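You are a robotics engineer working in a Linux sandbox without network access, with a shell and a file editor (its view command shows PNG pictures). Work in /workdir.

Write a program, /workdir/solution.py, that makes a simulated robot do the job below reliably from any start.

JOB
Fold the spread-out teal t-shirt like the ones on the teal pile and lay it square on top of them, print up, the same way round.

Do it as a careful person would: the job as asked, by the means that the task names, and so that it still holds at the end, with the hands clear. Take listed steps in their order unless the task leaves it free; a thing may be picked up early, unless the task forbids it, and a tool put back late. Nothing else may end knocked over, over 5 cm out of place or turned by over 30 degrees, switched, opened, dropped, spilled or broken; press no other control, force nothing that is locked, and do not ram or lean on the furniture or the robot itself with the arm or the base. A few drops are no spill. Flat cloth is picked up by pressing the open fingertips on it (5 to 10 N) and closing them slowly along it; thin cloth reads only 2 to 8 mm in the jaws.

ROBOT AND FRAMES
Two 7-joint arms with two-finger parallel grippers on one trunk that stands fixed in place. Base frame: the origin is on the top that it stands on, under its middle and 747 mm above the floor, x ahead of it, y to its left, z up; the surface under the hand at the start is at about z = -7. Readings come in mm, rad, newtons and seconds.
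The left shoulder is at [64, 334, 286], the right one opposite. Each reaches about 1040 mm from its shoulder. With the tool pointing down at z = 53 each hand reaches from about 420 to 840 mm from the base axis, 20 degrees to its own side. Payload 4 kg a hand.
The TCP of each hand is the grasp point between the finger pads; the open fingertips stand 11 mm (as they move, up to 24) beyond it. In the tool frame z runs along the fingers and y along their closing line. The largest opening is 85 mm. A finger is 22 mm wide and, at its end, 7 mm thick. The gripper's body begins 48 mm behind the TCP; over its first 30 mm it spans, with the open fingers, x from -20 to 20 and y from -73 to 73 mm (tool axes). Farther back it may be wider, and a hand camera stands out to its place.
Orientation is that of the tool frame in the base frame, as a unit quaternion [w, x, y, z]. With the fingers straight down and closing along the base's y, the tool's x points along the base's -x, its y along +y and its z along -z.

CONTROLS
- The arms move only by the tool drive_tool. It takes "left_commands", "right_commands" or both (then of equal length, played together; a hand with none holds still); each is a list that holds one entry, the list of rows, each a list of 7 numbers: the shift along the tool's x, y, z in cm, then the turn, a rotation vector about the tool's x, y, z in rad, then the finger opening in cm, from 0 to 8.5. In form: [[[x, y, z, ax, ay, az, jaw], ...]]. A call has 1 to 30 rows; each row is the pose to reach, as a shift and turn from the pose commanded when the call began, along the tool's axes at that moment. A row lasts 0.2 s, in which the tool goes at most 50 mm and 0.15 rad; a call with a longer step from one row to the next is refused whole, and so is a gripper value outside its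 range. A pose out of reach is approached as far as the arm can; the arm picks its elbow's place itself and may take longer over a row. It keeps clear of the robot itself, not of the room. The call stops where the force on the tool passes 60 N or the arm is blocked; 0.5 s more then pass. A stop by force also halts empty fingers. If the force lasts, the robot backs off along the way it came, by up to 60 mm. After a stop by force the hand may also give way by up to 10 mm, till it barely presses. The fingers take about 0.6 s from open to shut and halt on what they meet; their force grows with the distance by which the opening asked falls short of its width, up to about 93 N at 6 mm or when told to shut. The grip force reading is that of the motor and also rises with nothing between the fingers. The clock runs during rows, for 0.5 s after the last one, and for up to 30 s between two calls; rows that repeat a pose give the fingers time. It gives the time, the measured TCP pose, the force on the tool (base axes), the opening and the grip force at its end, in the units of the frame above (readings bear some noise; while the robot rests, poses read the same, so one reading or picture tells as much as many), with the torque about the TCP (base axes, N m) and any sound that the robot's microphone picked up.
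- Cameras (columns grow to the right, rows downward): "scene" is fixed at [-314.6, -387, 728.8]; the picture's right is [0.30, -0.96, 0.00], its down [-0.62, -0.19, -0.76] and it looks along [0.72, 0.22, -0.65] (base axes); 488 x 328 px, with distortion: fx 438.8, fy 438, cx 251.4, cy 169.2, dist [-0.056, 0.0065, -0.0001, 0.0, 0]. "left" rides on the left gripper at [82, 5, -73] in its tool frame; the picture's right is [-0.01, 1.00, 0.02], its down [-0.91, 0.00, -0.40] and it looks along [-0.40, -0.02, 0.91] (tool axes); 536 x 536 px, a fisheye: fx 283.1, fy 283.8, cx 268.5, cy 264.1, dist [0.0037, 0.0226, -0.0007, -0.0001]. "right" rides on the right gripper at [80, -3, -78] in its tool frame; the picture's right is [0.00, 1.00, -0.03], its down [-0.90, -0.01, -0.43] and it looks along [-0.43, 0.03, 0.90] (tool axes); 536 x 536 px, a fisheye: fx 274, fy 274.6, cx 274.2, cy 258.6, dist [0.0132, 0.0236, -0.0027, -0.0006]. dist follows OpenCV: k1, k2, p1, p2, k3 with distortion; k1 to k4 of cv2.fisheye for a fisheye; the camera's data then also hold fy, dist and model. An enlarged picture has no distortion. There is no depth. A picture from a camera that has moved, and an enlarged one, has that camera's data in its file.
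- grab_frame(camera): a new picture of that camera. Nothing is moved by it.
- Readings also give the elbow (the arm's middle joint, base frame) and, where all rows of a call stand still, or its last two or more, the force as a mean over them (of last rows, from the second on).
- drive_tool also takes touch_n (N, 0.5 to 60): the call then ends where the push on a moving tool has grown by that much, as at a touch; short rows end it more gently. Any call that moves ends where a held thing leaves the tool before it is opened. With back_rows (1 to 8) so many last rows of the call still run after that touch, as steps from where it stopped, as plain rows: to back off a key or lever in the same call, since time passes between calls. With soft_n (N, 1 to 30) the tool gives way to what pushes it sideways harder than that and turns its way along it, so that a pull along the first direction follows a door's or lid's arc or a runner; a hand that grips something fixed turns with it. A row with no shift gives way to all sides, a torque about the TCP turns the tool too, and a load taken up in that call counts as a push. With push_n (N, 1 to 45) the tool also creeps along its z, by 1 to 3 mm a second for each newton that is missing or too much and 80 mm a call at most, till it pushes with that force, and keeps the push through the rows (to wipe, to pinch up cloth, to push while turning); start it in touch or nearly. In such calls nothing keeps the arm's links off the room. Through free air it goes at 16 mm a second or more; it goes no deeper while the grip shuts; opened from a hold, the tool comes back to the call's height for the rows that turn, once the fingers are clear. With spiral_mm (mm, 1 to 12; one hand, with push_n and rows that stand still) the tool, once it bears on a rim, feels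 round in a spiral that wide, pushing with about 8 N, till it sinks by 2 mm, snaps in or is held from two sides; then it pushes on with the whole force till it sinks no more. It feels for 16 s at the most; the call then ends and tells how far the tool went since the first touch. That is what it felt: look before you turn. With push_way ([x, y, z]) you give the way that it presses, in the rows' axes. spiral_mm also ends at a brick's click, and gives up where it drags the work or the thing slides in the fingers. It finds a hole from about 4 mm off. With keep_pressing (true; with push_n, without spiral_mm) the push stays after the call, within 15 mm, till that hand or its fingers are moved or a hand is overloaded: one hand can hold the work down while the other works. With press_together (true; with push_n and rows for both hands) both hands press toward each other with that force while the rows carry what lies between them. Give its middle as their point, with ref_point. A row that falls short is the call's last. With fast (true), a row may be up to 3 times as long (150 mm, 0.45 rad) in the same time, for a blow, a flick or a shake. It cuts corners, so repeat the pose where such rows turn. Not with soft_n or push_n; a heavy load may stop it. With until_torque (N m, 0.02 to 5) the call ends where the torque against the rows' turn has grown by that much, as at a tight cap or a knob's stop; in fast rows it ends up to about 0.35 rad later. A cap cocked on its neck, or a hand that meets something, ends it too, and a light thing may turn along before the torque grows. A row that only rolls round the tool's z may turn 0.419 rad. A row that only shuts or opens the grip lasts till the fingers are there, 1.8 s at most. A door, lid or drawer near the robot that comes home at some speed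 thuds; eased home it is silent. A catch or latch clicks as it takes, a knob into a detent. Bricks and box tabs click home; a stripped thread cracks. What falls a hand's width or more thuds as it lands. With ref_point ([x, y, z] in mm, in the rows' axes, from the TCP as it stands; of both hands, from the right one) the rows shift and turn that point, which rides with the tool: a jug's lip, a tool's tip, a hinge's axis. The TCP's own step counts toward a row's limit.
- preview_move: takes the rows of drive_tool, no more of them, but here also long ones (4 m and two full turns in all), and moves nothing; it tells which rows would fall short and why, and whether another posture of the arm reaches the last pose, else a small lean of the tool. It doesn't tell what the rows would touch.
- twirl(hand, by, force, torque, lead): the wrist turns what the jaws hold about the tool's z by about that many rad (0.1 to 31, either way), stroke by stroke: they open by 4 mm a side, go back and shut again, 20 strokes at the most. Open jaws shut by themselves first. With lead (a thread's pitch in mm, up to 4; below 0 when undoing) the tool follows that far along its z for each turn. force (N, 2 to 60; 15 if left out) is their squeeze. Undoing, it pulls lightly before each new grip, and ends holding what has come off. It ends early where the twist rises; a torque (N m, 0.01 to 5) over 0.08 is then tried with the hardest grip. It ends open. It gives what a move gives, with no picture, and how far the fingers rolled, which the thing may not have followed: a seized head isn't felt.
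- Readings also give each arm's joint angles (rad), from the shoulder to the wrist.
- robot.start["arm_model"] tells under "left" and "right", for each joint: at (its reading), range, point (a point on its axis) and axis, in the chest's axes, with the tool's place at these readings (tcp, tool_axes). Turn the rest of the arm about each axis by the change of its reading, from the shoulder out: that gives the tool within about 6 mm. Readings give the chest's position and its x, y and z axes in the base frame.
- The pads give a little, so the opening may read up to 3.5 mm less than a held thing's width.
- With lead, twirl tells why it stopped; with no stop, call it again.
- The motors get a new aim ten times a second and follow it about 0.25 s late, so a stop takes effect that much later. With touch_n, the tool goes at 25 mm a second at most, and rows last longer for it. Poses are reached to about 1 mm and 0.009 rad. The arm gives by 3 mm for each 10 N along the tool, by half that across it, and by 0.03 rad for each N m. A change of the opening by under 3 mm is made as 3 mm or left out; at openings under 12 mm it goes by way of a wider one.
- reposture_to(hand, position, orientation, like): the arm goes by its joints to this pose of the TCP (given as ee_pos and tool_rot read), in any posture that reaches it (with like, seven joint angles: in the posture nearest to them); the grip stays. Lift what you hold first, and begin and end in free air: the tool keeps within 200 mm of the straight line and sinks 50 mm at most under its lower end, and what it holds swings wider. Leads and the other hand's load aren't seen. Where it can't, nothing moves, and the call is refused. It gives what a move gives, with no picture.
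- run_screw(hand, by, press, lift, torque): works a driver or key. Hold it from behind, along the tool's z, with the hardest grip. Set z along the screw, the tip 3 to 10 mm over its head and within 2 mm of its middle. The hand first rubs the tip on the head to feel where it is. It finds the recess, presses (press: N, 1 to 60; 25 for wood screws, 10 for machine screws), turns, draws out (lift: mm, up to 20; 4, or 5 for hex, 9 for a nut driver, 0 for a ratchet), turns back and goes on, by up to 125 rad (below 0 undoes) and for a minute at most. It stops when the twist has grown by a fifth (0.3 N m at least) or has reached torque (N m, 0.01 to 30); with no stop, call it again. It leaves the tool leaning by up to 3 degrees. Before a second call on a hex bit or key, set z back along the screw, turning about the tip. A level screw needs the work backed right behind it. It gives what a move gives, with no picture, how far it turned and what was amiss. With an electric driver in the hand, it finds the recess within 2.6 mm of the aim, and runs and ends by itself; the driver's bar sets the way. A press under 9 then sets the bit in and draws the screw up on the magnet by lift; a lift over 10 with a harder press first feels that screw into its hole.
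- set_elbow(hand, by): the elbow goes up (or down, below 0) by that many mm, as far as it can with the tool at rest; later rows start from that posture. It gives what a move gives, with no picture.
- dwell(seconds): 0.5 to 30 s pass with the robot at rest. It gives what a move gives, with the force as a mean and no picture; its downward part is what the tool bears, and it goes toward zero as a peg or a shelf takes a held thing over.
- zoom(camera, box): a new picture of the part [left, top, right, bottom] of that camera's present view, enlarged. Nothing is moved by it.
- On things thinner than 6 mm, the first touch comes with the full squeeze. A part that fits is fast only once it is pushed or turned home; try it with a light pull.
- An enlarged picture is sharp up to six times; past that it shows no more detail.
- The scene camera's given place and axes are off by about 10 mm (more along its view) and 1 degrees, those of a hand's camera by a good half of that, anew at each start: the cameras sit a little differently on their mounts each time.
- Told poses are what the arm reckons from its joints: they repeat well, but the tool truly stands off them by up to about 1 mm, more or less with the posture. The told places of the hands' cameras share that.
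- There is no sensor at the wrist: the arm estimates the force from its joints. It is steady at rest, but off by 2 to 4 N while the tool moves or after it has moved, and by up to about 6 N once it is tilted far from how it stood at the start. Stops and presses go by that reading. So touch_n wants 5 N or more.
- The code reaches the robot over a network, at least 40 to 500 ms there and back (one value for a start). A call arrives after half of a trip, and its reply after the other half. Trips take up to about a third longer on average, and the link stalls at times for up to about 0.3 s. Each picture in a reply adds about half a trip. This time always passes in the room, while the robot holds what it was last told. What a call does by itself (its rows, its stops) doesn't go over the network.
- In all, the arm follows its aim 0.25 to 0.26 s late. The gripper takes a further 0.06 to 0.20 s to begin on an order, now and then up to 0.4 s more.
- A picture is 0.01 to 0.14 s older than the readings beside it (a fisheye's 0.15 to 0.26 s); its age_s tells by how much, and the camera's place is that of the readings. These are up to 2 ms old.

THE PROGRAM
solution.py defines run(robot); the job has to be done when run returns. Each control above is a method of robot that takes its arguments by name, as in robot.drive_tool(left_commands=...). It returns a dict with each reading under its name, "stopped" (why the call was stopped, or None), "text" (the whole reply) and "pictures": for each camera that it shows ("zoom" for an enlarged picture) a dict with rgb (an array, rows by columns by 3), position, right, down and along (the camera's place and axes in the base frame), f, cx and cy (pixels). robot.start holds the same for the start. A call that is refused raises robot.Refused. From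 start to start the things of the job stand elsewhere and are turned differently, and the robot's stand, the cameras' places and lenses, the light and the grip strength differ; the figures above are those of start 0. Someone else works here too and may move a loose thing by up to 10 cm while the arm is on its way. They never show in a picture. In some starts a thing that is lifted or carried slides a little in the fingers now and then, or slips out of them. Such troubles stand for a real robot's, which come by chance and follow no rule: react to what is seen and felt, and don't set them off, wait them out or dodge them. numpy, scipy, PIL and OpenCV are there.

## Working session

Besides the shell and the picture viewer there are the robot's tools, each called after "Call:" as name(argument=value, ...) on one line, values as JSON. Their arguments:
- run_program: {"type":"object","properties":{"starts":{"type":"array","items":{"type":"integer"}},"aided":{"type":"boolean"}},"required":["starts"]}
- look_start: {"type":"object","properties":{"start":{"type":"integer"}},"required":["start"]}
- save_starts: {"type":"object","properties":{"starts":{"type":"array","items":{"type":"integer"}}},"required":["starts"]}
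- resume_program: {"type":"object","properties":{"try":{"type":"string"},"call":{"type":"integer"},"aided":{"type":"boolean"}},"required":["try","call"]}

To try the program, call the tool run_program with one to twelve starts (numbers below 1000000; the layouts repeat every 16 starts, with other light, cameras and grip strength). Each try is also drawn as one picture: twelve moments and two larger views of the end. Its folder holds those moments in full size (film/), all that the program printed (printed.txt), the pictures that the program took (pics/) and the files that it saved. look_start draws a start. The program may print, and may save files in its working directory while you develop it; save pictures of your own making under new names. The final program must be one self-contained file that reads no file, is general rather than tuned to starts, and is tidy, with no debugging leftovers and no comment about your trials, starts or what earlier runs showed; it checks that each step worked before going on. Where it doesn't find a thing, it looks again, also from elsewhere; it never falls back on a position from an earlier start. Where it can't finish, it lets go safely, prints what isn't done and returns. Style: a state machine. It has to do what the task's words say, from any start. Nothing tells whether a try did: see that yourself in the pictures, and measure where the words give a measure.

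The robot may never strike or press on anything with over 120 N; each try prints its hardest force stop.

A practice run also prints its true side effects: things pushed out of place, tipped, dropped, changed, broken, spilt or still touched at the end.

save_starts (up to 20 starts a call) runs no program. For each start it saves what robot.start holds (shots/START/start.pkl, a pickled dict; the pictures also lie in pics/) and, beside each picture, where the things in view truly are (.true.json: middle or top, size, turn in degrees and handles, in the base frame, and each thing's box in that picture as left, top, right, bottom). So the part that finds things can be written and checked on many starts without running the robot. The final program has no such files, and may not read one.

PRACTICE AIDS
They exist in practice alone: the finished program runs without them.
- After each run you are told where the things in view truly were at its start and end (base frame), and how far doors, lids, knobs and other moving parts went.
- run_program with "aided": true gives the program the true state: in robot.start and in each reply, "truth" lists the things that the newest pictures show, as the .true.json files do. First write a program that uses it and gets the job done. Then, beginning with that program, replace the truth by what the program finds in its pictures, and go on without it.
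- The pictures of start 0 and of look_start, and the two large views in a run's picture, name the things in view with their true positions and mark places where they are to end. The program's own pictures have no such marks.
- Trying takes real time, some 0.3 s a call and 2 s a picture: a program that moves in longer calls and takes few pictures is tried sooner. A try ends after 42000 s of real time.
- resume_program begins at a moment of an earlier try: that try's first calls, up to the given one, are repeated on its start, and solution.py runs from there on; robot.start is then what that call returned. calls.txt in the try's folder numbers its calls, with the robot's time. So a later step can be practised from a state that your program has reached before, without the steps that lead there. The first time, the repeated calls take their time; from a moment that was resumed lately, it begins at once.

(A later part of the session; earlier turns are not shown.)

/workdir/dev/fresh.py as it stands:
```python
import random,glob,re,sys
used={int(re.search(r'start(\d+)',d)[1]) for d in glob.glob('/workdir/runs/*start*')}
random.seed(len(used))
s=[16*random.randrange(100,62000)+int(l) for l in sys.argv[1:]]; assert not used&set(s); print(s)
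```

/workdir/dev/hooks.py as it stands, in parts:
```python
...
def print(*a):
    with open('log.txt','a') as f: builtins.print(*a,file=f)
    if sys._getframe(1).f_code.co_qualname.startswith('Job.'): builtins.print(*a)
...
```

Call:
run_program(starts=[57904,725249,948402,659747,216164,526117,213910,434679,525352,808873,642314,310795])

```text
start 57904: the program ran to its end; ended at 209 s after 83 calls; force stops 0; side effects: none; picture: runs/045_start57904/film.png
truly, at the start (base frame, mm): teal t-shirt middle [250.0, -95.0, -4.0], its own corners (two of the hem, then the upper outer ends) [[103.0, 78.0, -5.0], [42.0, -184.0, -2.0], [288.0, -318.0, -4.0], [383.0, 89.0, -4.0]], the middle of its top edge [407.0, -131.0, -5.0], 100% lying open; folded teal t-shirt middle [221.0, -523.0, 23.0], turned -83.0 degrees; folded teal t-shirt middle [219.0, -533.0, 3.0], turned -85.0 degrees
truly, at the end (base frame, mm): teal t-shirt middle [211.0, -528.0, 47.0], its own corners (two of the hem, then the upper outer ends) [[274.0, -491.0, 39.0], [285.0, -568.0, 39.0], [238.0, -481.0, 52.0], [235.0, -583.0, 49.0]], the middle of its top edge [302.0, -514.0, 35.0], 27% lying open; folded teal t-shirt middle [221.0, -523.0, 23.0], turned -83.0 degrees; folded teal t-shirt middle [219.0, -533.0, 3.0], turned -85.0 degrees
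The shirt lies folded on the pile.

start 725249: the program ran to its end; ended at 209 s after 81 calls; force stops 0; side effects: none; picture: runs/045_start725249/film.png
truly, at the start (base frame, mm): teal t-shirt middle [274.0, -96.0, -5.0], its own corners (two of the hem, then the upper outer ends) [[58.0, -164.0, -6.0], [276.0, -322.0, -3.0], [495.0, -148.0, -5.0], [157.0, 98.0, -5.0]], the middle of its top edge [369.0, 34.0, -6.0], 100% lying open; folded teal t-shirt middle [384.0, -491.0, 22.0], turned -58.0 degrees; pigment bottle middle [497.0, -756.0, 44.0], turned -65.0 degrees; folded teal t-shirt middle [386.0, -500.0, 2.0], turned -61.0 degrees
truly, at the end (base frame, mm): teal t-shirt middle [380.0, -495.0, 45.0], its own corners (two of the hem, then the upper outer ends) [[425.0, -431.0, 40.0], [455.0, -475.0, 44.0], [384.0, -440.0, 48.0], [421.0, -508.0, 46.0]], the middle of its top edge [453.0, -445.0, 34.0], 27% lying open; folded teal t-shirt middle [384.0, -491.0, 22.0], turned -58.0 degrees; folded teal t-shirt middle [386.0, -500.0, 2.0], turned -61.0 degrees; pigment bottle middle [497.0, -756.0, 44.0], turned -65.0 degrees
The shirt lies folded on the pile.

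start 948402: the program ran to its end; ended at 209 s after 86 calls; force stops 0; side effects: none; picture: runs/045_start948402/film.png
truly, at the start (base frame, mm): teal t-shirt middle [253.0, -138.0, 2.0], its own corners (two of the hem, then the upper outer ends) [[100.0, 29.0, 2.0], [48.0, -235.0, 4.0], [298.0, -360.0, 2.0], [379.0, 50.0, 2.0]], the middle of its top edge [411.0, -170.0, 1.0], 100% lying open; folded teal t-shirt middle [204.0, -535.0, 30.0], turned -84.0 degrees; folded teal t-shirt middle [202.0, -545.0, 9.0], turned -86.0 degrees
truly, at the end (base frame, mm): teal t-shirt middle [197.0, -530.0, 55.0], its own corners (two of the hem, then the upper outer ends) [[260.0, -459.0, 41.0], [268.0, -544.0, 44.0], [214.0, -499.0, 64.0], [227.0, -569.0, 51.0]], the middle of its top edge [279.0, -517.0, 43.0], 26% lying open; folded teal t-shirt middle [204.0, -535.0, 30.0], turned -84.0 degrees; folded teal t-shirt middle [202.0, -545.0, 9.0], turned -86.0 degrees; large beaker middle [286.0, 265.0, 48.0], turned -61.0 degrees
The shirt lies folded on the pile.

start 659747: the program ran to its end; ended at 208 s after 83 calls; force stops 0; side effects: none; picture: runs/045_start659747/film.png
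truly, at the start (base frame, mm): teal t-shirt middle [274.0, -64.0, -4.0], its own corners (two of the hem, then the upper outer ends) [[68.0, 30.0, -5.0], [125.0, -233.0, -2.0], [404.0, -249.0, -4.0], [316.0, 159.0, -4.0]], the middle of its top edge [431.0, -30.0, -5.0], 100% lying open; kitchen roll middle [569.0, -601.0, 108.0], turned -107.0 degrees; folded teal t-shirt middle [264.0, -435.0, 23.0], turned -79.0 degrees; folded teal t-shirt middle [263.0, -445.0, 3.0], turned -81.0 degrees
truly, at the end (base frame, mm): teal t-shirt middle [254.0, -439.0, 48.0], its own corners (two of the hem, then the upper outer ends) [[326.0, -397.0, 41.0], [334.0, -459.0, 43.0], [293.0, -436.0, 44.0], [252.0, -447.0, 53.0]], the middle of its top edge [342.0, -417.0, 37.0], 27% lying open; folded teal t-shirt middle [264.0, -435.0, 23.0], turned -79.0 degrees; folded teal t-shirt middle [263.0, -445.0, 3.0], turned -81.0 degrees; kitchen roll middle [569.0, -601.0, 108.0], turned -107.0 degrees
The shirt lies folded on the pile.

start 216164: the program ran to its end; ended at 243 s after 94 calls; force stops 0; side effects: none; picture: runs/045_start216164/film.png
truly, at the start (base frame, mm): teal t-shirt middle [238.0, -142.0, 1.0], its own corners (two of the hem, then the upper outer ends) [[123.0, 52.0, 0.0], [18.0, -196.0, 3.0], [238.0, -369.0, 1.0], [400.0, 17.0, 1.0]], the middle of its top edge [387.0, -205.0, 0.0], 100% lying open; large beaker middle [371.0, -687.0, 47.0], turned 26.0 degrees; folded teal t-shirt middle [110.0, -519.0, 28.0], turned -98.0 degrees; folded teal t-shirt middle [105.0, -527.0, 8.0], turned -101.0 degrees
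truly, at the end (base frame, mm): teal t-shirt middle [100.0, -515.0, 52.0], its own corners (two of the hem, then the upper outer ends) [[181.0, -501.0, 44.0], [178.0, -547.0, 44.0], [135.0, -502.0, 59.0], [119.0, -475.0, 62.0]], the middle of its top edge [184.0, -529.0, 43.0], 26% lying open; folded teal t-shirt middle [110.0, -519.0, 28.0], turned -98.0 degrees; folded teal t-shirt middle [105.0, -527.0, 8.0], turned -101.0 degrees; large beaker middle [371.0, -687.0, 47.0], turned 26.0 degrees
The shirt lies folded on the pile.

start 526117: the program ran to its end; ended at 201 s after 84 calls; force stops 0; side effects: none; picture: runs/045_start526117/film.png
truly, at the start (base frame, mm): teal t-shirt middle [245.0, -82.0, 2.0], its own corners (two of the hem, then the upper outer ends) [[30.0, -153.0, 1.0], [251.0, -308.0, 4.0], [466.0, -130.0, 3.0], [124.0, 110.0, 3.0]], the middle of its top edge [337.0, 50.0, 1.0], 100% lying open; folded teal t-shirt middle [417.0, -434.0, 30.0], turned -49.0 degrees; folded teal t-shirt middle [420.0, -443.0, 9.0], turned -51.0 degrees; kitchen roll middle [758.0, -464.0, 114.0], turned 115.0 degrees; spray bottle middle [696.0, -287.0, 134.0], turned 105.0 degrees
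truly, at the end (base frame, mm): teal t-shirt middle [408.0, -438.0, 55.0], its own corners (two of the hem, then the upper outer ends) [[455.0, -356.0, 48.0], [470.0, -432.0, 54.0], [416.0, -413.0, 45.0], [423.0, -422.0, 49.0]], the middle of its top edge [472.0, -371.0, 49.0], 28% lying open; folded teal t-shirt middle [417.0, -434.0, 30.0], turned -49.0 degrees; folded teal t-shirt middle [420.0, -443.0, 9.0], turned -51.0 degrees; spray bottle middle [696.0, -287.0, 134.0], turned 105.0 degrees; kitchen roll middle [758.0, -464.0, 114.0], turned 115.0 degrees
The shirt lies folded on the pile.

start 213910: the program ran to its end; ended at 220 s after 95 calls; force stops 0; side effects: none; picture: runs/045_start213910/film.png
truly, at the start (base frame, mm): teal t-shirt middle [274.0, -159.0, 0.0], its own corners (two of the hem, then the upper outer ends) [[60.0, -85.0, 0.0], [141.0, -342.0, 2.0], [421.0, -331.0, 1.0], [295.0, 67.0, 1.0]], the middle of its top edge [428.0, -110.0, 0.0], 100% lying open; spray bottle middle [591.0, -521.0, 133.0], turned -153.0 degrees; large beaker middle [518.0, -667.0, 47.0], turned 110.0 degrees; folded teal t-shirt middle [225.0, -512.0, 28.0], turned -83.0 degrees; folded teal t-shirt middle [223.0, -522.0, 8.0], turned -86.0 degrees
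truly, at the end (base frame, mm): teal t-shirt middle [216.0, -524.0, 53.0], its own corners (two of the hem, then the upper outer ends) [[284.0, -499.0, 47.0], [280.0, -558.0, 59.0], [255.0, -573.0, 55.0], [246.0, -570.0, 50.0]], the middle of its top edge [309.0, -502.0, 40.0], 27% lying open; folded teal t-shirt middle [226.0, -511.0, 28.0], turned -83.0 degrees; folded teal t-shirt middle [224.0, -521.0, 8.0], turned -86.0 degrees; large beaker middle [518.0, -667.0, 47.0], turned 110.0 degrees; spray bottle middle [591.0, -521.0, 133.0], turned -153.0 degrees
LIFT: the shirt has moved
The shirt lies folded on the pile.

start 434679: the program ran to its end; ended at 210 s after 93 calls; force stops 0; side effects: none; picture: runs/045_start434679/film.png
truly, at the start (base frame, mm): teal t-shirt middle [282.0, -148.0, -3.0], its own corners (two of the hem, then the upper outer ends) [[122.0, 12.0, -3.0], [82.0, -255.0, -1.0], [338.0, -368.0, -2.0], [399.0, 46.0, -2.0]], the middle of its top edge [441.0, -172.0, -3.0], 100% lying open; folded teal t-shirt middle [203.0, -534.0, 25.0], turned -84.0 degrees; folded teal t-shirt middle [201.0, -543.0, 5.0], turned -87.0 degrees
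truly, at the end (base frame, mm): teal t-shirt middle [204.0, -537.0, 49.0], its own corners (two of the hem, then the upper outer ends) [[279.0, -474.0, 43.0], [271.0, -552.0, 40.0], [257.0, -505.0, 50.0], [224.0, -541.0, 48.0]], the middle of its top edge [282.0, -529.0, 41.0], 28% lying open; folded teal t-shirt middle [203.0, -534.0, 25.0], turned -84.0 degrees; folded teal t-shirt middle [201.0, -543.0, 5.0], turned -87.0 degrees; large beaker middle [148.0, -831.0, 44.0], turned 11.0 degrees
The shirt lies folded on the pile.

start 525352: the program ran to its end; ended at 207 s after 84 calls; force stops 0; side effects: none; picture: runs/045_start525352/film.png
truly, at the start (base frame, mm): teal t-shirt middle [273.0, -147.0, 2.0], its own corners (two of the hem, then the upper outer ends) [[51.0, -101.0, 2.0], [164.0, -345.0, 4.0], [440.0, -300.0, 3.0], [265.0, 80.0, 3.0]], the middle of its top edge [419.0, -80.0, 1.0], 100% lying open; spray bottle middle [531.0, -727.0, 135.0], turned -129.0 degrees; folded teal t-shirt middle [276.0, -506.0, 30.0], turned -75.0 degrees; folded teal t-shirt middle [275.0, -515.0, 10.0], turned -78.0 degrees; large beaker middle [198.0, -820.0, 48.0], turned 117.0 degrees
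truly, at the end (base frame, mm): teal t-shirt middle [268.0, -510.0, 54.0], its own corners (two of the hem, then the upper outer ends) [[338.0, -473.0, 50.0], [336.0, -522.0, 45.0], [314.0, -533.0, 58.0], [304.0, -524.0, 53.0]], the middle of its top edge [351.0, -482.0, 43.0], 27% lying open; folded teal t-shirt middle [276.0, -506.0, 30.0], turned -75.0 degrees; folded teal t-shirt middle [275.0, -515.0, 10.0], turned -78.0 degrees; large beaker middle [198.0, -820.0, 48.0], turned 117.0 degrees; spray bottle middle [531.0, -727.0, 135.0], turned -129.0 degrees
The shirt lies folded on the pile.

start 808873: the program ran to its end; ended at 219 s after 88 calls; force stops 0; side effects: none; picture: runs/045_start808873/film.png
truly, at the start (base frame, mm): teal t-shirt middle [230.0, -115.0, -6.0], its own corners (two of the hem, then the upper outer ends) [[8.0, -158.0, -6.0], [206.0, -340.0, -4.0], [443.0, -191.0, -5.0], [135.0, 91.0, -5.0]], the middle of its top edge [339.0, 4.0, -6.0], 100% lying open; folded teal t-shirt middle [335.0, -471.0, 22.0], turned -54.0 degrees; folded teal t-shirt middle [337.0, -480.0, 2.0], turned -57.0 degrees; kitchen roll middle [652.0, -316.0, 107.0], turned 41.0 degrees
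truly, at the end (base frame, mm): teal t-shirt middle [335.0, -477.0, 45.0], its own corners (two of the hem, then the upper outer ends) [[388.0, -414.0, 37.0], [409.0, -453.0, 37.0], [315.0, -421.0, 46.0], [374.0, -504.0, 42.0]], the middle of its top edge [400.0, -420.0, 39.0], 26% lying open; folded teal t-shirt middle [335.0, -471.0, 22.0], turned -54.0 degrees; folded teal t-shirt middle [337.0, -480.0, 2.0], turned -57.0 degrees; kitchen roll middle [652.0, -316.0, 107.0], turned 41.0 degrees
The shirt lies folded on the pile.

start 642314: the program ran to its end; ended at 210 s after 87 calls; force stops 0; side effects: none; picture: runs/045_start642314/film.png
truly, at the start (base frame, mm): teal t-shirt middle [294.0, 199.0, -3.0], its own corners (two of the hem, then the upper outer ends) [[155.0, 378.0, -3.0], [83.0, 119.0, -1.0], [322.0, -26.0, -2.0], [435.0, 376.0, -2.0]], the middle of its top edge [449.0, 155.0, -3.0], 100% lying open; folded teal t-shirt middle [100.0, -168.0, 25.0], turned -102.0 degrees; folded teal t-shirt middle [95.0, -176.0, 5.0], turned -105.0 degrees
truly, at the end (base frame, mm): teal t-shirt middle [89.0, -168.0, 48.0], its own corners (two of the hem, then the upper outer ends) [[170.0, -143.0, 43.0], [153.0, -197.0, 47.0], [123.0, -164.0, 40.0], [117.0, -217.0, 50.0]], the middle of its top edge [173.0, -189.0, 38.0], 29% lying open; folded teal t-shirt middle [100.0, -168.0, 25.0], turned -102.0 degrees; folded teal t-shirt middle [95.0, -176.0, 5.0], turned -105.0 degrees
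The shirt lies folded on the pile.

start 310795: the program ran to its end; ended at 214 s after 86 calls; force stops 0; side effects: none; picture: runs/045_start310795/film.png
truly, at the start (base frame, mm): teal t-shirt middle [279.0, -6.0, 2.0], its own corners (two of the hem, then the upper outer ends) [[79.0, 100.0, 2.0], [120.0, -166.0, 4.0], [398.0, -199.0, 3.0], [334.0, 214.0, 3.0]], the middle of its top edge [439.0, 19.0, 2.0], 100% lying open; spray bottle middle [567.0, -590.0, 135.0], turned 94.0 degrees; folded teal t-shirt middle [266.0, -409.0, 30.0], turned -75.0 degrees; folded teal t-shirt middle [266.0, -418.0, 10.0], turned -77.0 degrees
truly, at the end (base frame, mm): teal t-shirt middle [264.0, -411.0, 53.0], its own corners (two of the hem, then the upper outer ends) [[337.0, -386.0, 46.0], [326.0, -411.0, 54.0], [287.0, -357.0, 61.0], [307.0, -436.0, 53.0]], the middle of its top edge [343.0, -385.0, 46.0], 26% lying open; folded teal t-shirt middle [266.0, -409.0, 30.0], turned -75.0 degrees; folded teal t-shirt middle [266.0, -418.0, 10.0], turned -77.0 degrees; spray bottle middle [567.0, -590.0, 135.0], turned 94.0 degrees
The shirt lies folded on the pile.
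```

```bash
cd /workdir && python3 dev/judge.py runs/045_start{57904,725249,948402,659747,216164,526117,213910,434679,525352,808873,642314,310795}
```

```text
57904 L 0 first +1 74 71 69 > 65 62 63 | 66 70 77 end [-97, 92, -81, 77] flame shift [10. -6.] turn -2 dz 31
725249 L 1 first -1 72 72 75 > 68 70 73 | 65 67 69 end [-91, 92, -81, 80] flame shift [11. -4.] turn -3 dz 31
948402 L 2 first +1 66 65 67 > 71 68 70 | 58 68 74 end [-88, 91, -81, 89] flame shift [  6. -10.] turn 3 dz 35
659747 L 3 first +1 71 68 68 > 74 70 68 | 58 67 72 end [-95, 93, -84, 77] flame shift [ 8. -8.] turn -2 dz 39
216164 L 4 first +1 71 65 67 > 65 65 66 | 66 68 69 end [-96, 86, -78, 85] flame shift [ 4. -7.] turn -2 dz 35
526117 L 5 first -1 69 71 74 > 67 76 77 | 63 68 68 end [-95, 94, -78, 90] flame shift [10.  5.] turn -2 dz 34
213910 L 6 first +1 70 69 71 > 53 60 65 | 73 77 75 end [-99, 100, -85, 75] flame shift [13. -7.] turn 1 dz 30
434679 L 7 first +1 75 69 72 > 81 79 77 | 56 66 71 end [-87, 92, -88, 87] flame shift [ 11. -14.] turn -1 dz 27
525352 L 8 first +1 69 70 70 > 61 64 70 | 70 70 71 end [-95, 92, -80, 83] flame shift [ 7. -6.] turn 2 dz 37
808873 L 9 first +1 71 70 70 > 68 67 69 | 68 68 68 end [-84, 94, -82, 74] flame shift [11. -8.] turn 2 dz 28
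642314 L 10 first -1 72 73 72 > 70 73 79 | 63 67 70 end [-98, 88, -94, 87] flame shift [ 2. -9.] turn -2 dz 26
310795 L 11 first +1 75 70 67 > 68 66 64 | 63 67 74 end [-88, 92, -83, 79] flame shift [10. -4.] turn 1 dz 28
```

View /workdir/pics/m.png

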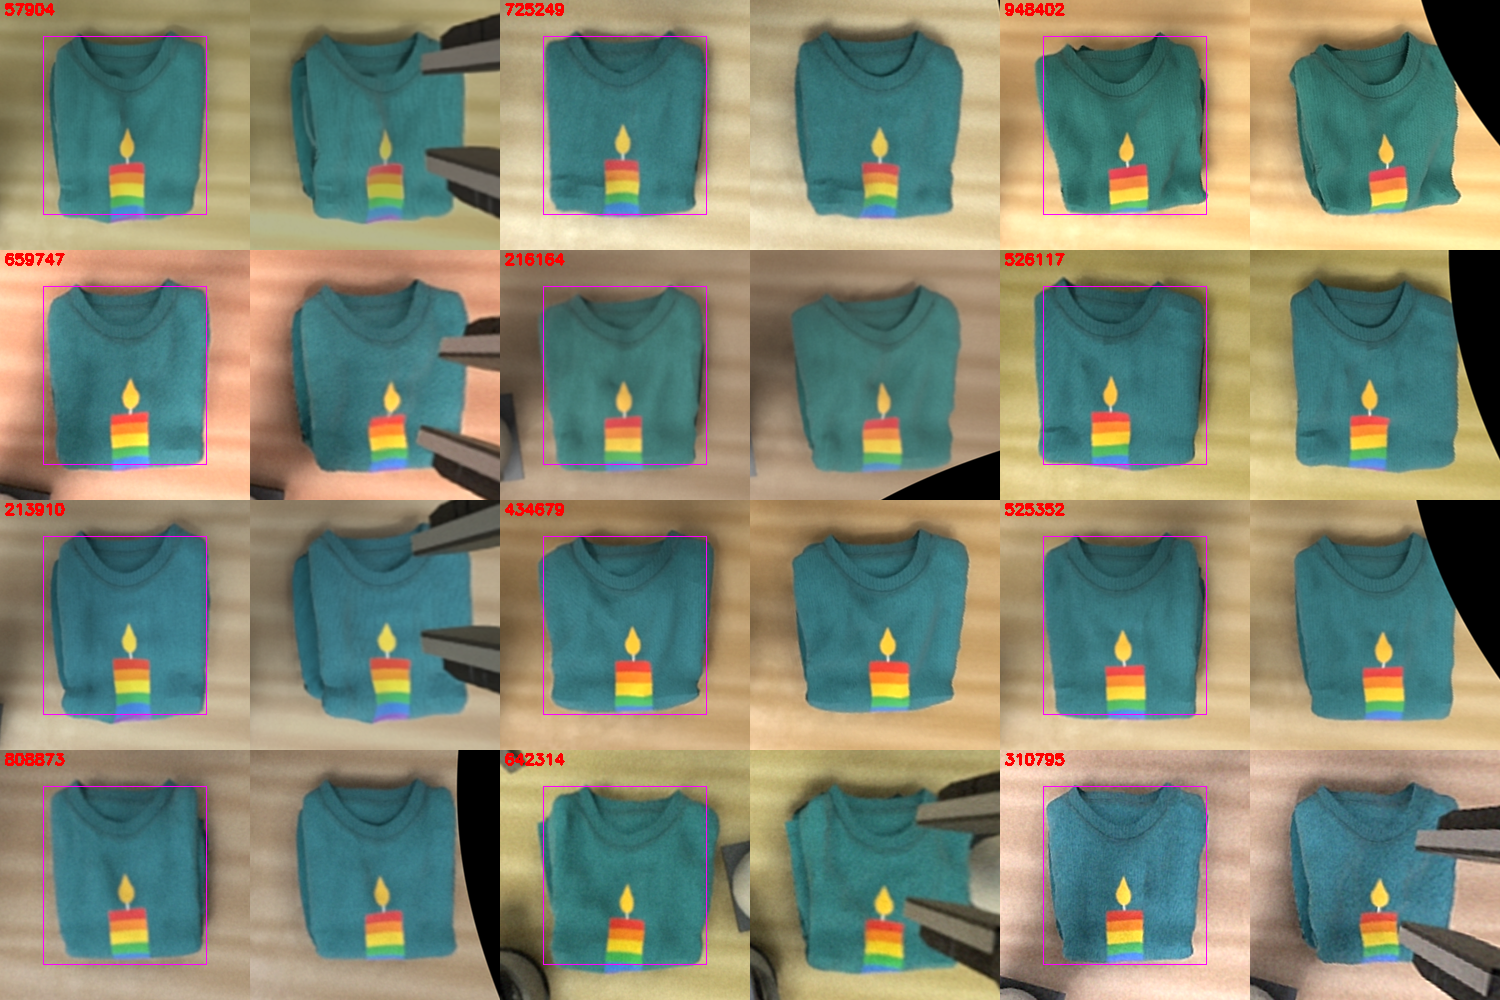

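```bash
cd /workdir && python3 dev/fresh.py 12 13 14 15 10 2 12 13 14 15 7 4
```

```text
[844764, 6525, 465262, 27119, 522298, 378626, 73212, 237789, 903822, 255231, 112951, 941156]
```

Call:
run_program(starts=[844764,6525,465262,27119,522298,378626,73212,237789,903822,255231,112951,941156])

```text
start 844764: the program ran to its end; ended at 218 s after 86 calls; force stops 0; side effects: none; picture: runs/046_start844764/film.png
truly, at the start (base frame, mm): teal t-shirt middle [276.0, -145.0, -4.0], its own corners (two of the hem, then the upper outer ends) [[64.0, -224.0, -4.0], [289.0, -371.0, -2.0], [499.0, -187.0, -3.0], [149.0, 42.0, -3.0]], the middle of its top edge [364.0, -11.0, -4.0], 100% lying open; folded teal t-shirt middle [414.0, -492.0, 24.0], turned -55.0 degrees; folded teal t-shirt middle [417.0, -501.0, 4.0], turned -57.0 degrees; spray bottle middle [728.0, -321.0, 129.0], turned 85.0 degrees
truly, at the end (base frame, mm): teal t-shirt middle [412.0, -495.0, 48.0], its own corners (two of the hem, then the upper outer ends) [[452.0, -434.0, 46.0], [499.0, -465.0, 40.0], [401.0, -450.0, 47.0], [445.0, -518.0, 50.0]], the middle of its top edge [481.0, -446.0, 43.0], 26% lying open; folded teal t-shirt middle [414.0, -492.0, 24.0], turned -55.0 degrees; folded teal t-shirt middle [417.0, -501.0, 4.0], turned -57.0 degrees; spray bottle middle [728.0, -321.0, 129.0], turned 85.0 degrees
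The shirt lies folded on the pile.

start 6525: the program ran to its end; ended at 204 s after 82 calls; force stops 0; side effects: none; picture: runs/046_start6525/film.png
truly, at the start (base frame, mm): teal t-shirt middle [296.0, -75.0, -5.0], its own corners (two of the hem, then the upper outer ends) [[91.0, 21.0, -5.0], [144.0, -243.0, -3.0], [423.0, -263.0, -4.0], [341.0, 147.0, -4.0]], the middle of its top edge [454.0, -44.0, -5.0], 100% lying open; spray bottle middle [606.0, -508.0, 128.0], turned 168.0 degrees; folded teal t-shirt middle [241.0, -472.0, 23.0], turned -84.0 degrees; folded teal t-shirt middle [239.0, -481.0, 3.0], turned -87.0 degrees
truly, at the end (base frame, mm): teal t-shirt middle [234.0, -480.0, 47.0], its own corners (two of the hem, then the upper outer ends) [[304.0, -448.0, 42.0], [310.0, -481.0, 44.0], [253.0, -492.0, 47.0], [227.0, -472.0, 51.0]], the middle of its top edge [320.0, -471.0, 37.0], 26% lying open; folded teal t-shirt middle [241.0, -472.0, 23.0], turned -84.0 degrees; folded teal t-shirt middle [239.0, -481.0, 3.0], turned -87.0 degrees; spray bottle middle [606.0, -508.0, 128.0], turned 168.0 degrees
The shirt lies folded on the pile.

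start 465262: the program ran to its end; ended at 253 s after 110 calls; force stops 0; side effects: none; picture: runs/046_start465262/film.png
truly, at the start (base frame, mm): teal t-shirt middle [225.0, -115.0, -6.0], its own corners (two of the hem, then the upper outer ends) [[5.0, -169.0, -7.0], [212.0, -341.0, -4.0], [441.0, -181.0, -6.0], [120.0, 86.0, -6.0]], the middle of its top edge [327.0, 9.0, -7.0], 100% lying open; folded teal t-shirt middle [390.0, -467.0, 21.0], turned -56.0 degrees; folded teal t-shirt middle [393.0, -476.0, 1.0], turned -59.0 degrees
truly, at the end (base frame, mm): teal t-shirt middle [389.0, -471.0, 45.0], its own corners (two of the hem, then the upper outer ends) [[437.0, -410.0, 37.0], [468.0, -455.0, 36.0], [398.0, -416.0, 53.0], [429.0, -463.0, 42.0]], the middle of its top edge [463.0, -430.0, 34.0], 27% lying open; folded teal t-shirt middle [390.0, -467.0, 21.0], turned -56.0 degrees; folded teal t-shirt middle [393.0, -476.0, 1.0], turned -59.0 degrees; large beaker middle [264.0, 406.0, 40.0], turned -77.0 degrees
FOLD_SIDE: the fingers did not find the table
FOLD_SIDE: the fingers did not find the table
The shirt lies folded on the pile.

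start 27119: the program ran to its end; ended at 199 s after 81 calls; force stops 0; side effects: none; picture: runs/046_start27119/film.png
truly, at the start (base frame, mm): teal t-shirt middle [246.0, -94.0, -1.0], its own corners (two of the hem, then the upper outer ends) [[90.0, 70.0, -2.0], [44.0, -195.0, 1.0], [297.0, -315.0, -1.0], [368.0, 97.0, -1.0]], the middle of its top edge [405.0, -122.0, -2.0], 100% lying open; folded teal t-shirt middle [248.0, -488.0, 26.0], turned -78.0 degrees; folded teal t-shirt middle [247.0, -498.0, 6.0], turned -81.0 degrees
truly, at the end (base frame, mm): teal t-shirt middle [243.0, -491.0, 50.0], its own corners (two of the hem, then the upper outer ends) [[307.0, -442.0, 42.0], [325.0, -500.0, 41.0], [277.0, -465.0, 56.0], [268.0, -453.0, 64.0]], the middle of its top edge [323.0, -477.0, 38.0], 26% lying open; folded teal t-shirt middle [248.0, -488.0, 26.0], turned -78.0 degrees; folded teal t-shirt middle [247.0, -498.0, 6.0], turned -81.0 degrees; large beaker middle [452.0, 374.0, 45.0], turned -103.0 degrees
The shirt lies folded on the pile.

start 522298: the program ran to its end; ended at 227 s after 88 calls; force stops 0; side effects: none; picture: runs/046_start522298/film.png
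truly, at the start (base frame, mm): teal t-shirt middle [294.0, 199.0, -3.0], its own corners (two of the hem, then the upper outer ends) [[155.0, 378.0, -3.0], [83.0, 119.0, -1.0], [322.0, -26.0, -2.0], [435.0, 376.0, -2.0]], the middle of its top edge [449.0, 155.0, -3.0], 100% lying open; folded teal t-shirt middle [100.0, -168.0, 25.0], turned -102.0 degrees; folded teal t-shirt middle [95.0, -176.0, 5.0], turned -105.0 degrees
truly, at the end (base frame, mm): teal t-shirt middle [94.0, -171.0, 47.0], its own corners (two of the hem, then the upper outer ends) [[175.0, -140.0, 43.0], [176.0, -228.0, 44.0], [151.0, -158.0, 41.0], [108.0, -212.0, 49.0]], the middle of its top edge [176.0, -185.0, 39.0], 28% lying open; folded teal t-shirt middle [100.0, -168.0, 25.0], turned -102.0 degrees; folded teal t-shirt middle [95.0, -176.0, 5.0], turned -105.0 degrees
The shirt lies folded on the pile.

start 378626: the program ran to its end; ended at 207 s after 84 calls; force stops 0; side effects: none; picture: runs/046_start378626/film.png
truly, at the start (base frame, mm): teal t-shirt middle [253.0, -138.0, 2.0], its own corners (two of the hem, then the upper outer ends) [[100.0, 29.0, 2.0], [48.0, -235.0, 4.0], [298.0, -360.0, 2.0], [379.0, 50.0, 2.0]], the middle of its top edge [411.0, -170.0, 1.0], 100% lying open; large beaker middle [286.0, 265.0, 48.0], turned -61.0 degrees; folded teal t-shirt middle [204.0, -535.0, 30.0], turned -84.0 degrees; folded teal t-shirt middle [202.0, -545.0, 9.0], turned -86.0 degrees
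truly, at the end (base frame, mm): teal t-shirt middle [197.0, -542.0, 55.0], its own corners (two of the hem, then the upper outer ends) [[279.0, -511.0, 49.0], [264.0, -555.0, 59.0], [236.0, -582.0, 52.0], [217.0, -586.0, 50.0]], the middle of its top edge [283.0, -525.0, 53.0], 25% lying open; folded teal t-shirt middle [204.0, -535.0, 30.0], turned -84.0 degrees; folded teal t-shirt middle [202.0, -545.0, 9.0], turned -86.0 degrees; large beaker middle [286.0, 265.0, 48.0], turned -61.0 degrees
The shirt lies folded on the pile.

start 73212: the program ran to its end; ended at 191 s after 83 calls; force stops 0; side effects: none; picture: runs/046_start73212/film.png
truly, at the start (base frame, mm): teal t-shirt middle [276.0, -145.0, -4.0], its own corners (two of the hem, then the upper outer ends) [[64.0, -224.0, -4.0], [289.0, -371.0, -2.0], [499.0, -187.0, -3.0], [149.0, 42.0, -3.0]], the middle of its top edge [364.0, -11.0, -4.0], 100% lying open; folded teal t-shirt middle [414.0, -492.0, 24.0], turned -55.0 degrees; folded teal t-shirt middle [417.0, -501.0, 4.0], turned -57.0 degrees; spray bottle middle [728.0, -321.0, 129.0], turned 85.0 degrees
truly, at the end (base frame, mm): teal t-shirt middle [408.0, -495.0, 47.0], its own corners (two of the hem, then the upper outer ends) [[449.0, -423.0, 41.0], [491.0, -479.0, 44.0], [410.0, -441.0, 45.0], [446.0, -500.0, 46.0]], the middle of its top edge [481.0, -440.0, 38.0], 28% lying open; folded teal t-shirt middle [414.0, -492.0, 24.0], turned -55.0 degrees; folded teal t-shirt middle [417.0, -501.0, 4.0], turned -57.0 degrees; spray bottle middle [728.0, -321.0, 129.0], turned 85.0 degrees
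The shirt lies folded on the pile.

start 237789: the program ran to its end; ended at 226 s after 83 calls; force stops 0; side effects: none; picture: runs/046_start237789/film.png
truly, at the start (base frame, mm): teal t-shirt middle [296.0, -75.0, -5.0], its own corners (two of the hem, then the upper outer ends) [[91.0, 21.0, -5.0], [144.0, -243.0, -3.0], [423.0, -263.0, -4.0], [341.0, 147.0, -4.0]], the middle of its top edge [454.0, -44.0, -5.0], 100% lying open; spray bottle middle [606.0, -508.0, 128.0], turned 168.0 degrees; folded teal t-shirt middle [242.0, -472.0, 23.0], turned -84.0 degrees; folded teal t-shirt middle [239.0, -481.0, 3.0], turned -87.0 degrees
truly, at the end (base frame, mm): teal t-shirt middle [241.0, -477.0, 46.0], its own corners (two of the hem, then the upper outer ends) [[316.0, -449.0, 37.0], [312.0, -484.0, 40.0], [278.0, -425.0, 53.0], [285.0, -505.0, 51.0]], the middle of its top edge [319.0, -470.0, 36.0], 25% lying open; folded teal t-shirt middle [242.0, -472.0, 23.0], turned -84.0 degrees; folded teal t-shirt middle [239.0, -481.0, 3.0], turned -87.0 degrees; spray bottle middle [606.0, -508.0, 128.0], turned 168.0 degrees
The shirt lies folded on the pile.

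start 903822: the program ran to its end; ended at 231 s after 84 calls; force stops 0; side effects: none; picture: runs/046_start903822/film.png
truly, at the start (base frame, mm): teal t-shirt middle [225.0, -115.0, -6.0], its own corners (two of the hem, then the upper outer ends) [[5.0, -169.0, -7.0], [212.0, -341.0, -4.0], [441.0, -181.0, -6.0], [120.0, 86.0, -6.0]], the middle of its top edge [327.0, 9.0, -7.0], 100% lying open; folded teal t-shirt middle [390.0, -467.0, 21.0], turned -56.0 degrees; folded teal t-shirt middle [393.0, -476.0, 1.0], turned -59.0 degrees
truly, at the end (base frame, mm): teal t-shirt middle [383.0, -476.0, 46.0], its own corners (two of the hem, then the upper outer ends) [[452.0, -405.0, 46.0], [455.0, -489.0, 37.0], [400.0, -421.0, 59.0], [421.0, -483.0, 44.0]], the middle of its top edge [456.0, -415.0, 47.0], 29% lying open; folded teal t-shirt middle [390.0, -467.0, 21.0], turned -56.0 degrees; folded teal t-shirt middle [393.0, -476.0, 1.0], turned -59.0 degrees; large beaker middle [264.0, 406.0, 40.0], turned -77.0 degrees
The shirt lies folded on the pile.

start 255231: the program ran to its end; ended at 215 s after 81 calls; force stops 0; side effects: none; picture: runs/046_start255231/film.png
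truly, at the start (base frame, mm): teal t-shirt middle [246.0, -94.0, -1.0], its own corners (two of the hem, then the upper outer ends) [[90.0, 70.0, -2.0], [44.0, -195.0, 1.0], [297.0, -315.0, -1.0], [368.0, 97.0, -1.0]], the middle of its top edge [405.0, -121.0, -2.0], 100% lying open; folded teal t-shirt middle [249.0, -488.0, 26.0], turned -78.0 degrees; folded teal t-shirt middle [247.0, -498.0, 6.0], turned -81.0 degrees
truly, at the end (base frame, mm): teal t-shirt middle [244.0, -494.0, 49.0], its own corners (two of the hem, then the upper outer ends) [[314.0, -459.0, 41.0], [319.0, -486.0, 44.0], [275.0, -451.0, 54.0], [281.0, -543.0, 47.0]], the middle of its top edge [322.0, -474.0, 40.0], 25% lying open; folded teal t-shirt middle [249.0, -488.0, 26.0], turned -78.0 degrees; folded teal t-shirt middle [247.0, -498.0, 6.0], turned -81.0 degrees; large beaker middle [451.0, 375.0, 45.0], turned -103.0 degrees
The shirt lies folded on the pile.

start 112951: the program ran to its end; ended at 199 s after 85 calls; force stops 0; side effects: none; picture: runs/046_start112951/film.png
truly, at the start (base frame, mm): teal t-shirt middle [282.0, -148.0, -3.0], its own corners (two of the hem, then the upper outer ends) [[122.0, 12.0, -3.0], [82.0, -254.0, -1.0], [338.0, -368.0, -2.0], [399.0, 46.0, -2.0]], the middle of its top edge [441.0, -172.0, -3.0], 100% lying open; folded teal t-shirt middle [204.0, -534.0, 25.0], turned -84.0 degrees; folded teal t-shirt middle [201.0, -543.0, 5.0], turned -87.0 degrees
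truly, at the end (base frame, mm): teal t-shirt middle [200.0, -535.0, 48.0], its own corners (two of the hem, then the upper outer ends) [[267.0, -505.0, 46.0], [276.0, -546.0, 41.0], [234.0, -496.0, 55.0], [236.0, -562.0, 44.0]], the middle of its top edge [283.0, -530.0, 37.0], 25% lying open; folded teal t-shirt middle [204.0, -534.0, 25.0], turned -84.0 degrees; folded teal t-shirt middle [201.0, -543.0, 5.0], turned -87.0 degrees; large beaker middle [148.0, -831.0, 44.0], turned 11.0 degrees
The shirt lies folded on the pile.

start 941156: the program ran to its end; ended at 206 s after 87 calls; force stops 0; side effects: none; picture: runs/046_start941156/film.png
truly, at the start (base frame, mm): teal t-shirt middle [238.0, -142.0, 1.0], its own corners (two of the hem, then the upper outer ends) [[123.0, 52.0, 0.0], [18.0, -196.0, 3.0], [238.0, -369.0, 1.0], [400.0, 17.0, 1.0]], the middle of its top edge [387.0, -205.0, 0.0], 100% lying open; large beaker middle [371.0, -687.0, 47.0], turned 26.0 degrees; folded teal t-shirt middle [110.0, -519.0, 28.0], turned -98.0 degrees
truly, at the end (base frame, mm): teal t-shirt middle [108.0, -520.0, 53.0], its own corners (two of the hem, then the upper outer ends) [[197.0, -471.0, 45.0], [172.0, -546.0, 49.0], [143.0, -479.0, 59.0], [165.0, -550.0, 54.0]], the middle of its top edge [187.0, -526.0, 42.0], 25% lying open; folded teal t-shirt middle [110.0, -519.0, 28.0], turned -98.0 degrees; folded teal t-shirt middle [105.0, -527.0, 8.0], turned -101.0 degrees; large beaker middle [371.0, -687.0, 47.0], turned 26.0 degrees
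The shirt lies folded on the pile.
```

```bash
cd /workdir && md5sum solution.py dev/final_v5.py && cp solution.py /tmp/sol.py && python3 dev/judge.py runs/046_start{844764,6525,465262,27119,522298,378626,73212,237789,903822,255231,112951,941156}
```

```text
3992b6d77ba56b96ee59192e2527589b  solution.py
3992b6d77ba56b96ee59192e2527589b  dev/final_v5.py
844764 L 12 first -1 69 70 75 > 74 69 71 | 64 66 66 end [-88, 100, -80, 74] flame shift [ 9. -9.] turn -2 dz 31
6525 L 13 first +1 73 71 70 > 69 69 69 | 66 68 70 end [-92, 93, -91, 77] flame shift [  7. -16.] turn -3 dz 39
465262 L 14 first +1 67 65 68 > 66 69 73 | 63 68 66 end [-89, 90, -79, 78] flame shift [ 12. -12.] turn -4 dz 27
27119 L 15 first +1 71 69 68 > 73 70 68 | 63 67 71 end [-92, 92, -89, 83] flame shift [  8. -12.] turn 1 dz 29
522298 L 10 first -1 74 74 77 > 71 71 73 | 63 66 68 end [-95, 94, -91, 84] flame shift [ 2. -8.] turn 0 dz 23
378626 L 2 first +1 74 73 71 > 67 67 67 | 64 68 70 end [-94, 100, -79, 78] flame shift [ 5. -9.] turn 2 dz 33
73212 L 12 first -1 72 72 76 > 69 71 73 | 64 67 70 end [-96, 98, -78, 85] flame shift [11. -1.] turn -2 dz 31
237789 L 13 first +1 72 69 69 > 78 71 70 | 61 64 67 end [-88, 92, -85, 77] flame shift [ 11. -13.] turn -1 dz 27
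903822 L 14 first +1 70 67 69 > 72 69 70 | 62 76 81 end [-99, 92, -93, 82] flame shift [7. 2.] turn 0 dz 37
255231 L 15 first +1 68 67 68 > 65 62 65 | 67 72 75 end [-93, 94, -82, 76] flame shift [ 9. -8.] turn -1 dz 29
112951 L 7 first +1 70 69 70 > 72 73 72 | 63 67 67 end [-88, 92, -79, 85] flame shift [ 14. -12.] turn -4 dz 26
941156 L 4 first +1 72 68 70 > 77 68 67 | 59 68 77 end [-87, 93, -79, 87] flame shift [ 10. -10.] turn 1 dz 28
```

View /workdir/pics/m.png

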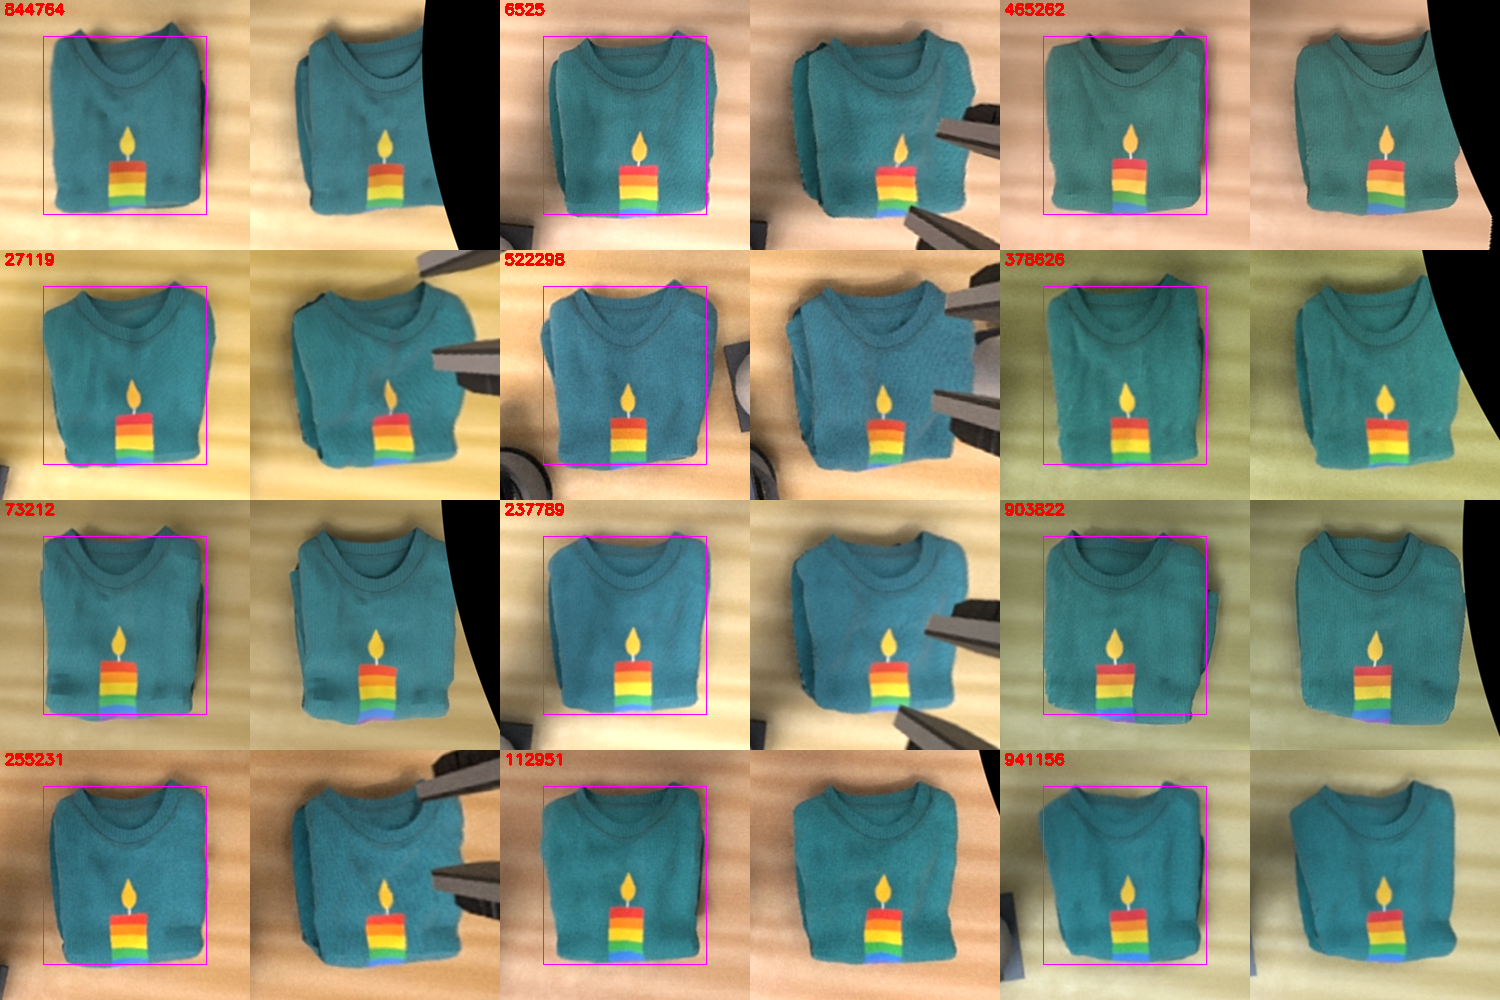

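```bash
cd /workdir && python3 dev/judge_big.py runs/046_start903822 runs/045_start642314 runs/046_start6525; python3 -c "
import cv2; print(cv2.imread('pics/m.png').shape)"; ls runs/046_start465262; cut -c1-260 runs/046_start465262/calls.txt | sed -n 20,75p
```

```text
903822 L 14 first +1 70 67 69 > 72 69 70 | 62 76 81 end [-99, 92, -93, 82] flame shift [7. 2.] turn 0 dz 37
642314 L 10 first -1 72 73 72 > 70 73 79 | 63 67 70 end [-98, 88, -94, 87] flame shift [ 2. -9.] turn -2 dz 26
6525 L 13 first +1 73 71 70 > 69 69 69 | 66 68 70 end [-92, 93, -91, 77] flame shift [  7. -16.] turn -3 dz 39
(1000, 2000, 3)
calls.txt
film
film.png
pics
printed.txt
solution.py
20 35.3 s grab_frame
21 40.0 s drive_tool
22 41.2 s dwell
23 41.5 s grab_frame
24 45.8 s drive_tool
25 47.7 s set_elbow
26 48.8 s dwell
27 49.0 s grab_frame
28 53.5 s drive_tool
29 54.7 s dwell
30 54.8 s grab_frame
31 61.0 s drive_tool
32 61.1 s preview_move
33 62.5 s drive_tool
34 64.5 s drive_tool
35 66.5 s drive_tool
36 68.5 s drive_tool
37 70.5 s drive_tool
38 72.4 s drive_tool
39 76.7 s drive_tool
40 77.8 s dwell
41 77.9 s grab_frame
42 84.0 s drive_tool
43 84.2 s preview_move
44 85.4 s drive_tool
45 87.4 s drive_tool
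46 89.5 s drive_tool
47 91.5 s drive_tool
48 93.5 s drive_tool
49 95.3 s drive_tool
50 99.6 s drive_tool
51 100.7 s dwell
52 100.9 s grab_frame
53 106.8 s drive_tool
54 106.9 s preview_move
55 108.2 s drive_tool
56 110.2 s drive_tool
57 112.2 s drive_tool
58 114.2 s drive_tool
59 116.2 s drive_tool
60 116.4 s grab_frame
61 122.3 s drive_tool
62 124.5 s drive_tool
63 127.4 s drive_tool
64 129.5 s drive_tool
65 133.8 s drive_tool
66 134.9 s dwell
67 135.0 s grab_frame
68 143.3 s drive_tool
69 147.7 s drive_tool
70 147.8 s preview_move
71 149.0 s drive_tool
72 151.1 s drive_tool
73 151.2 s grab_frame
74 153.5 s drive_tool
75 155.7 s drive_tool
```

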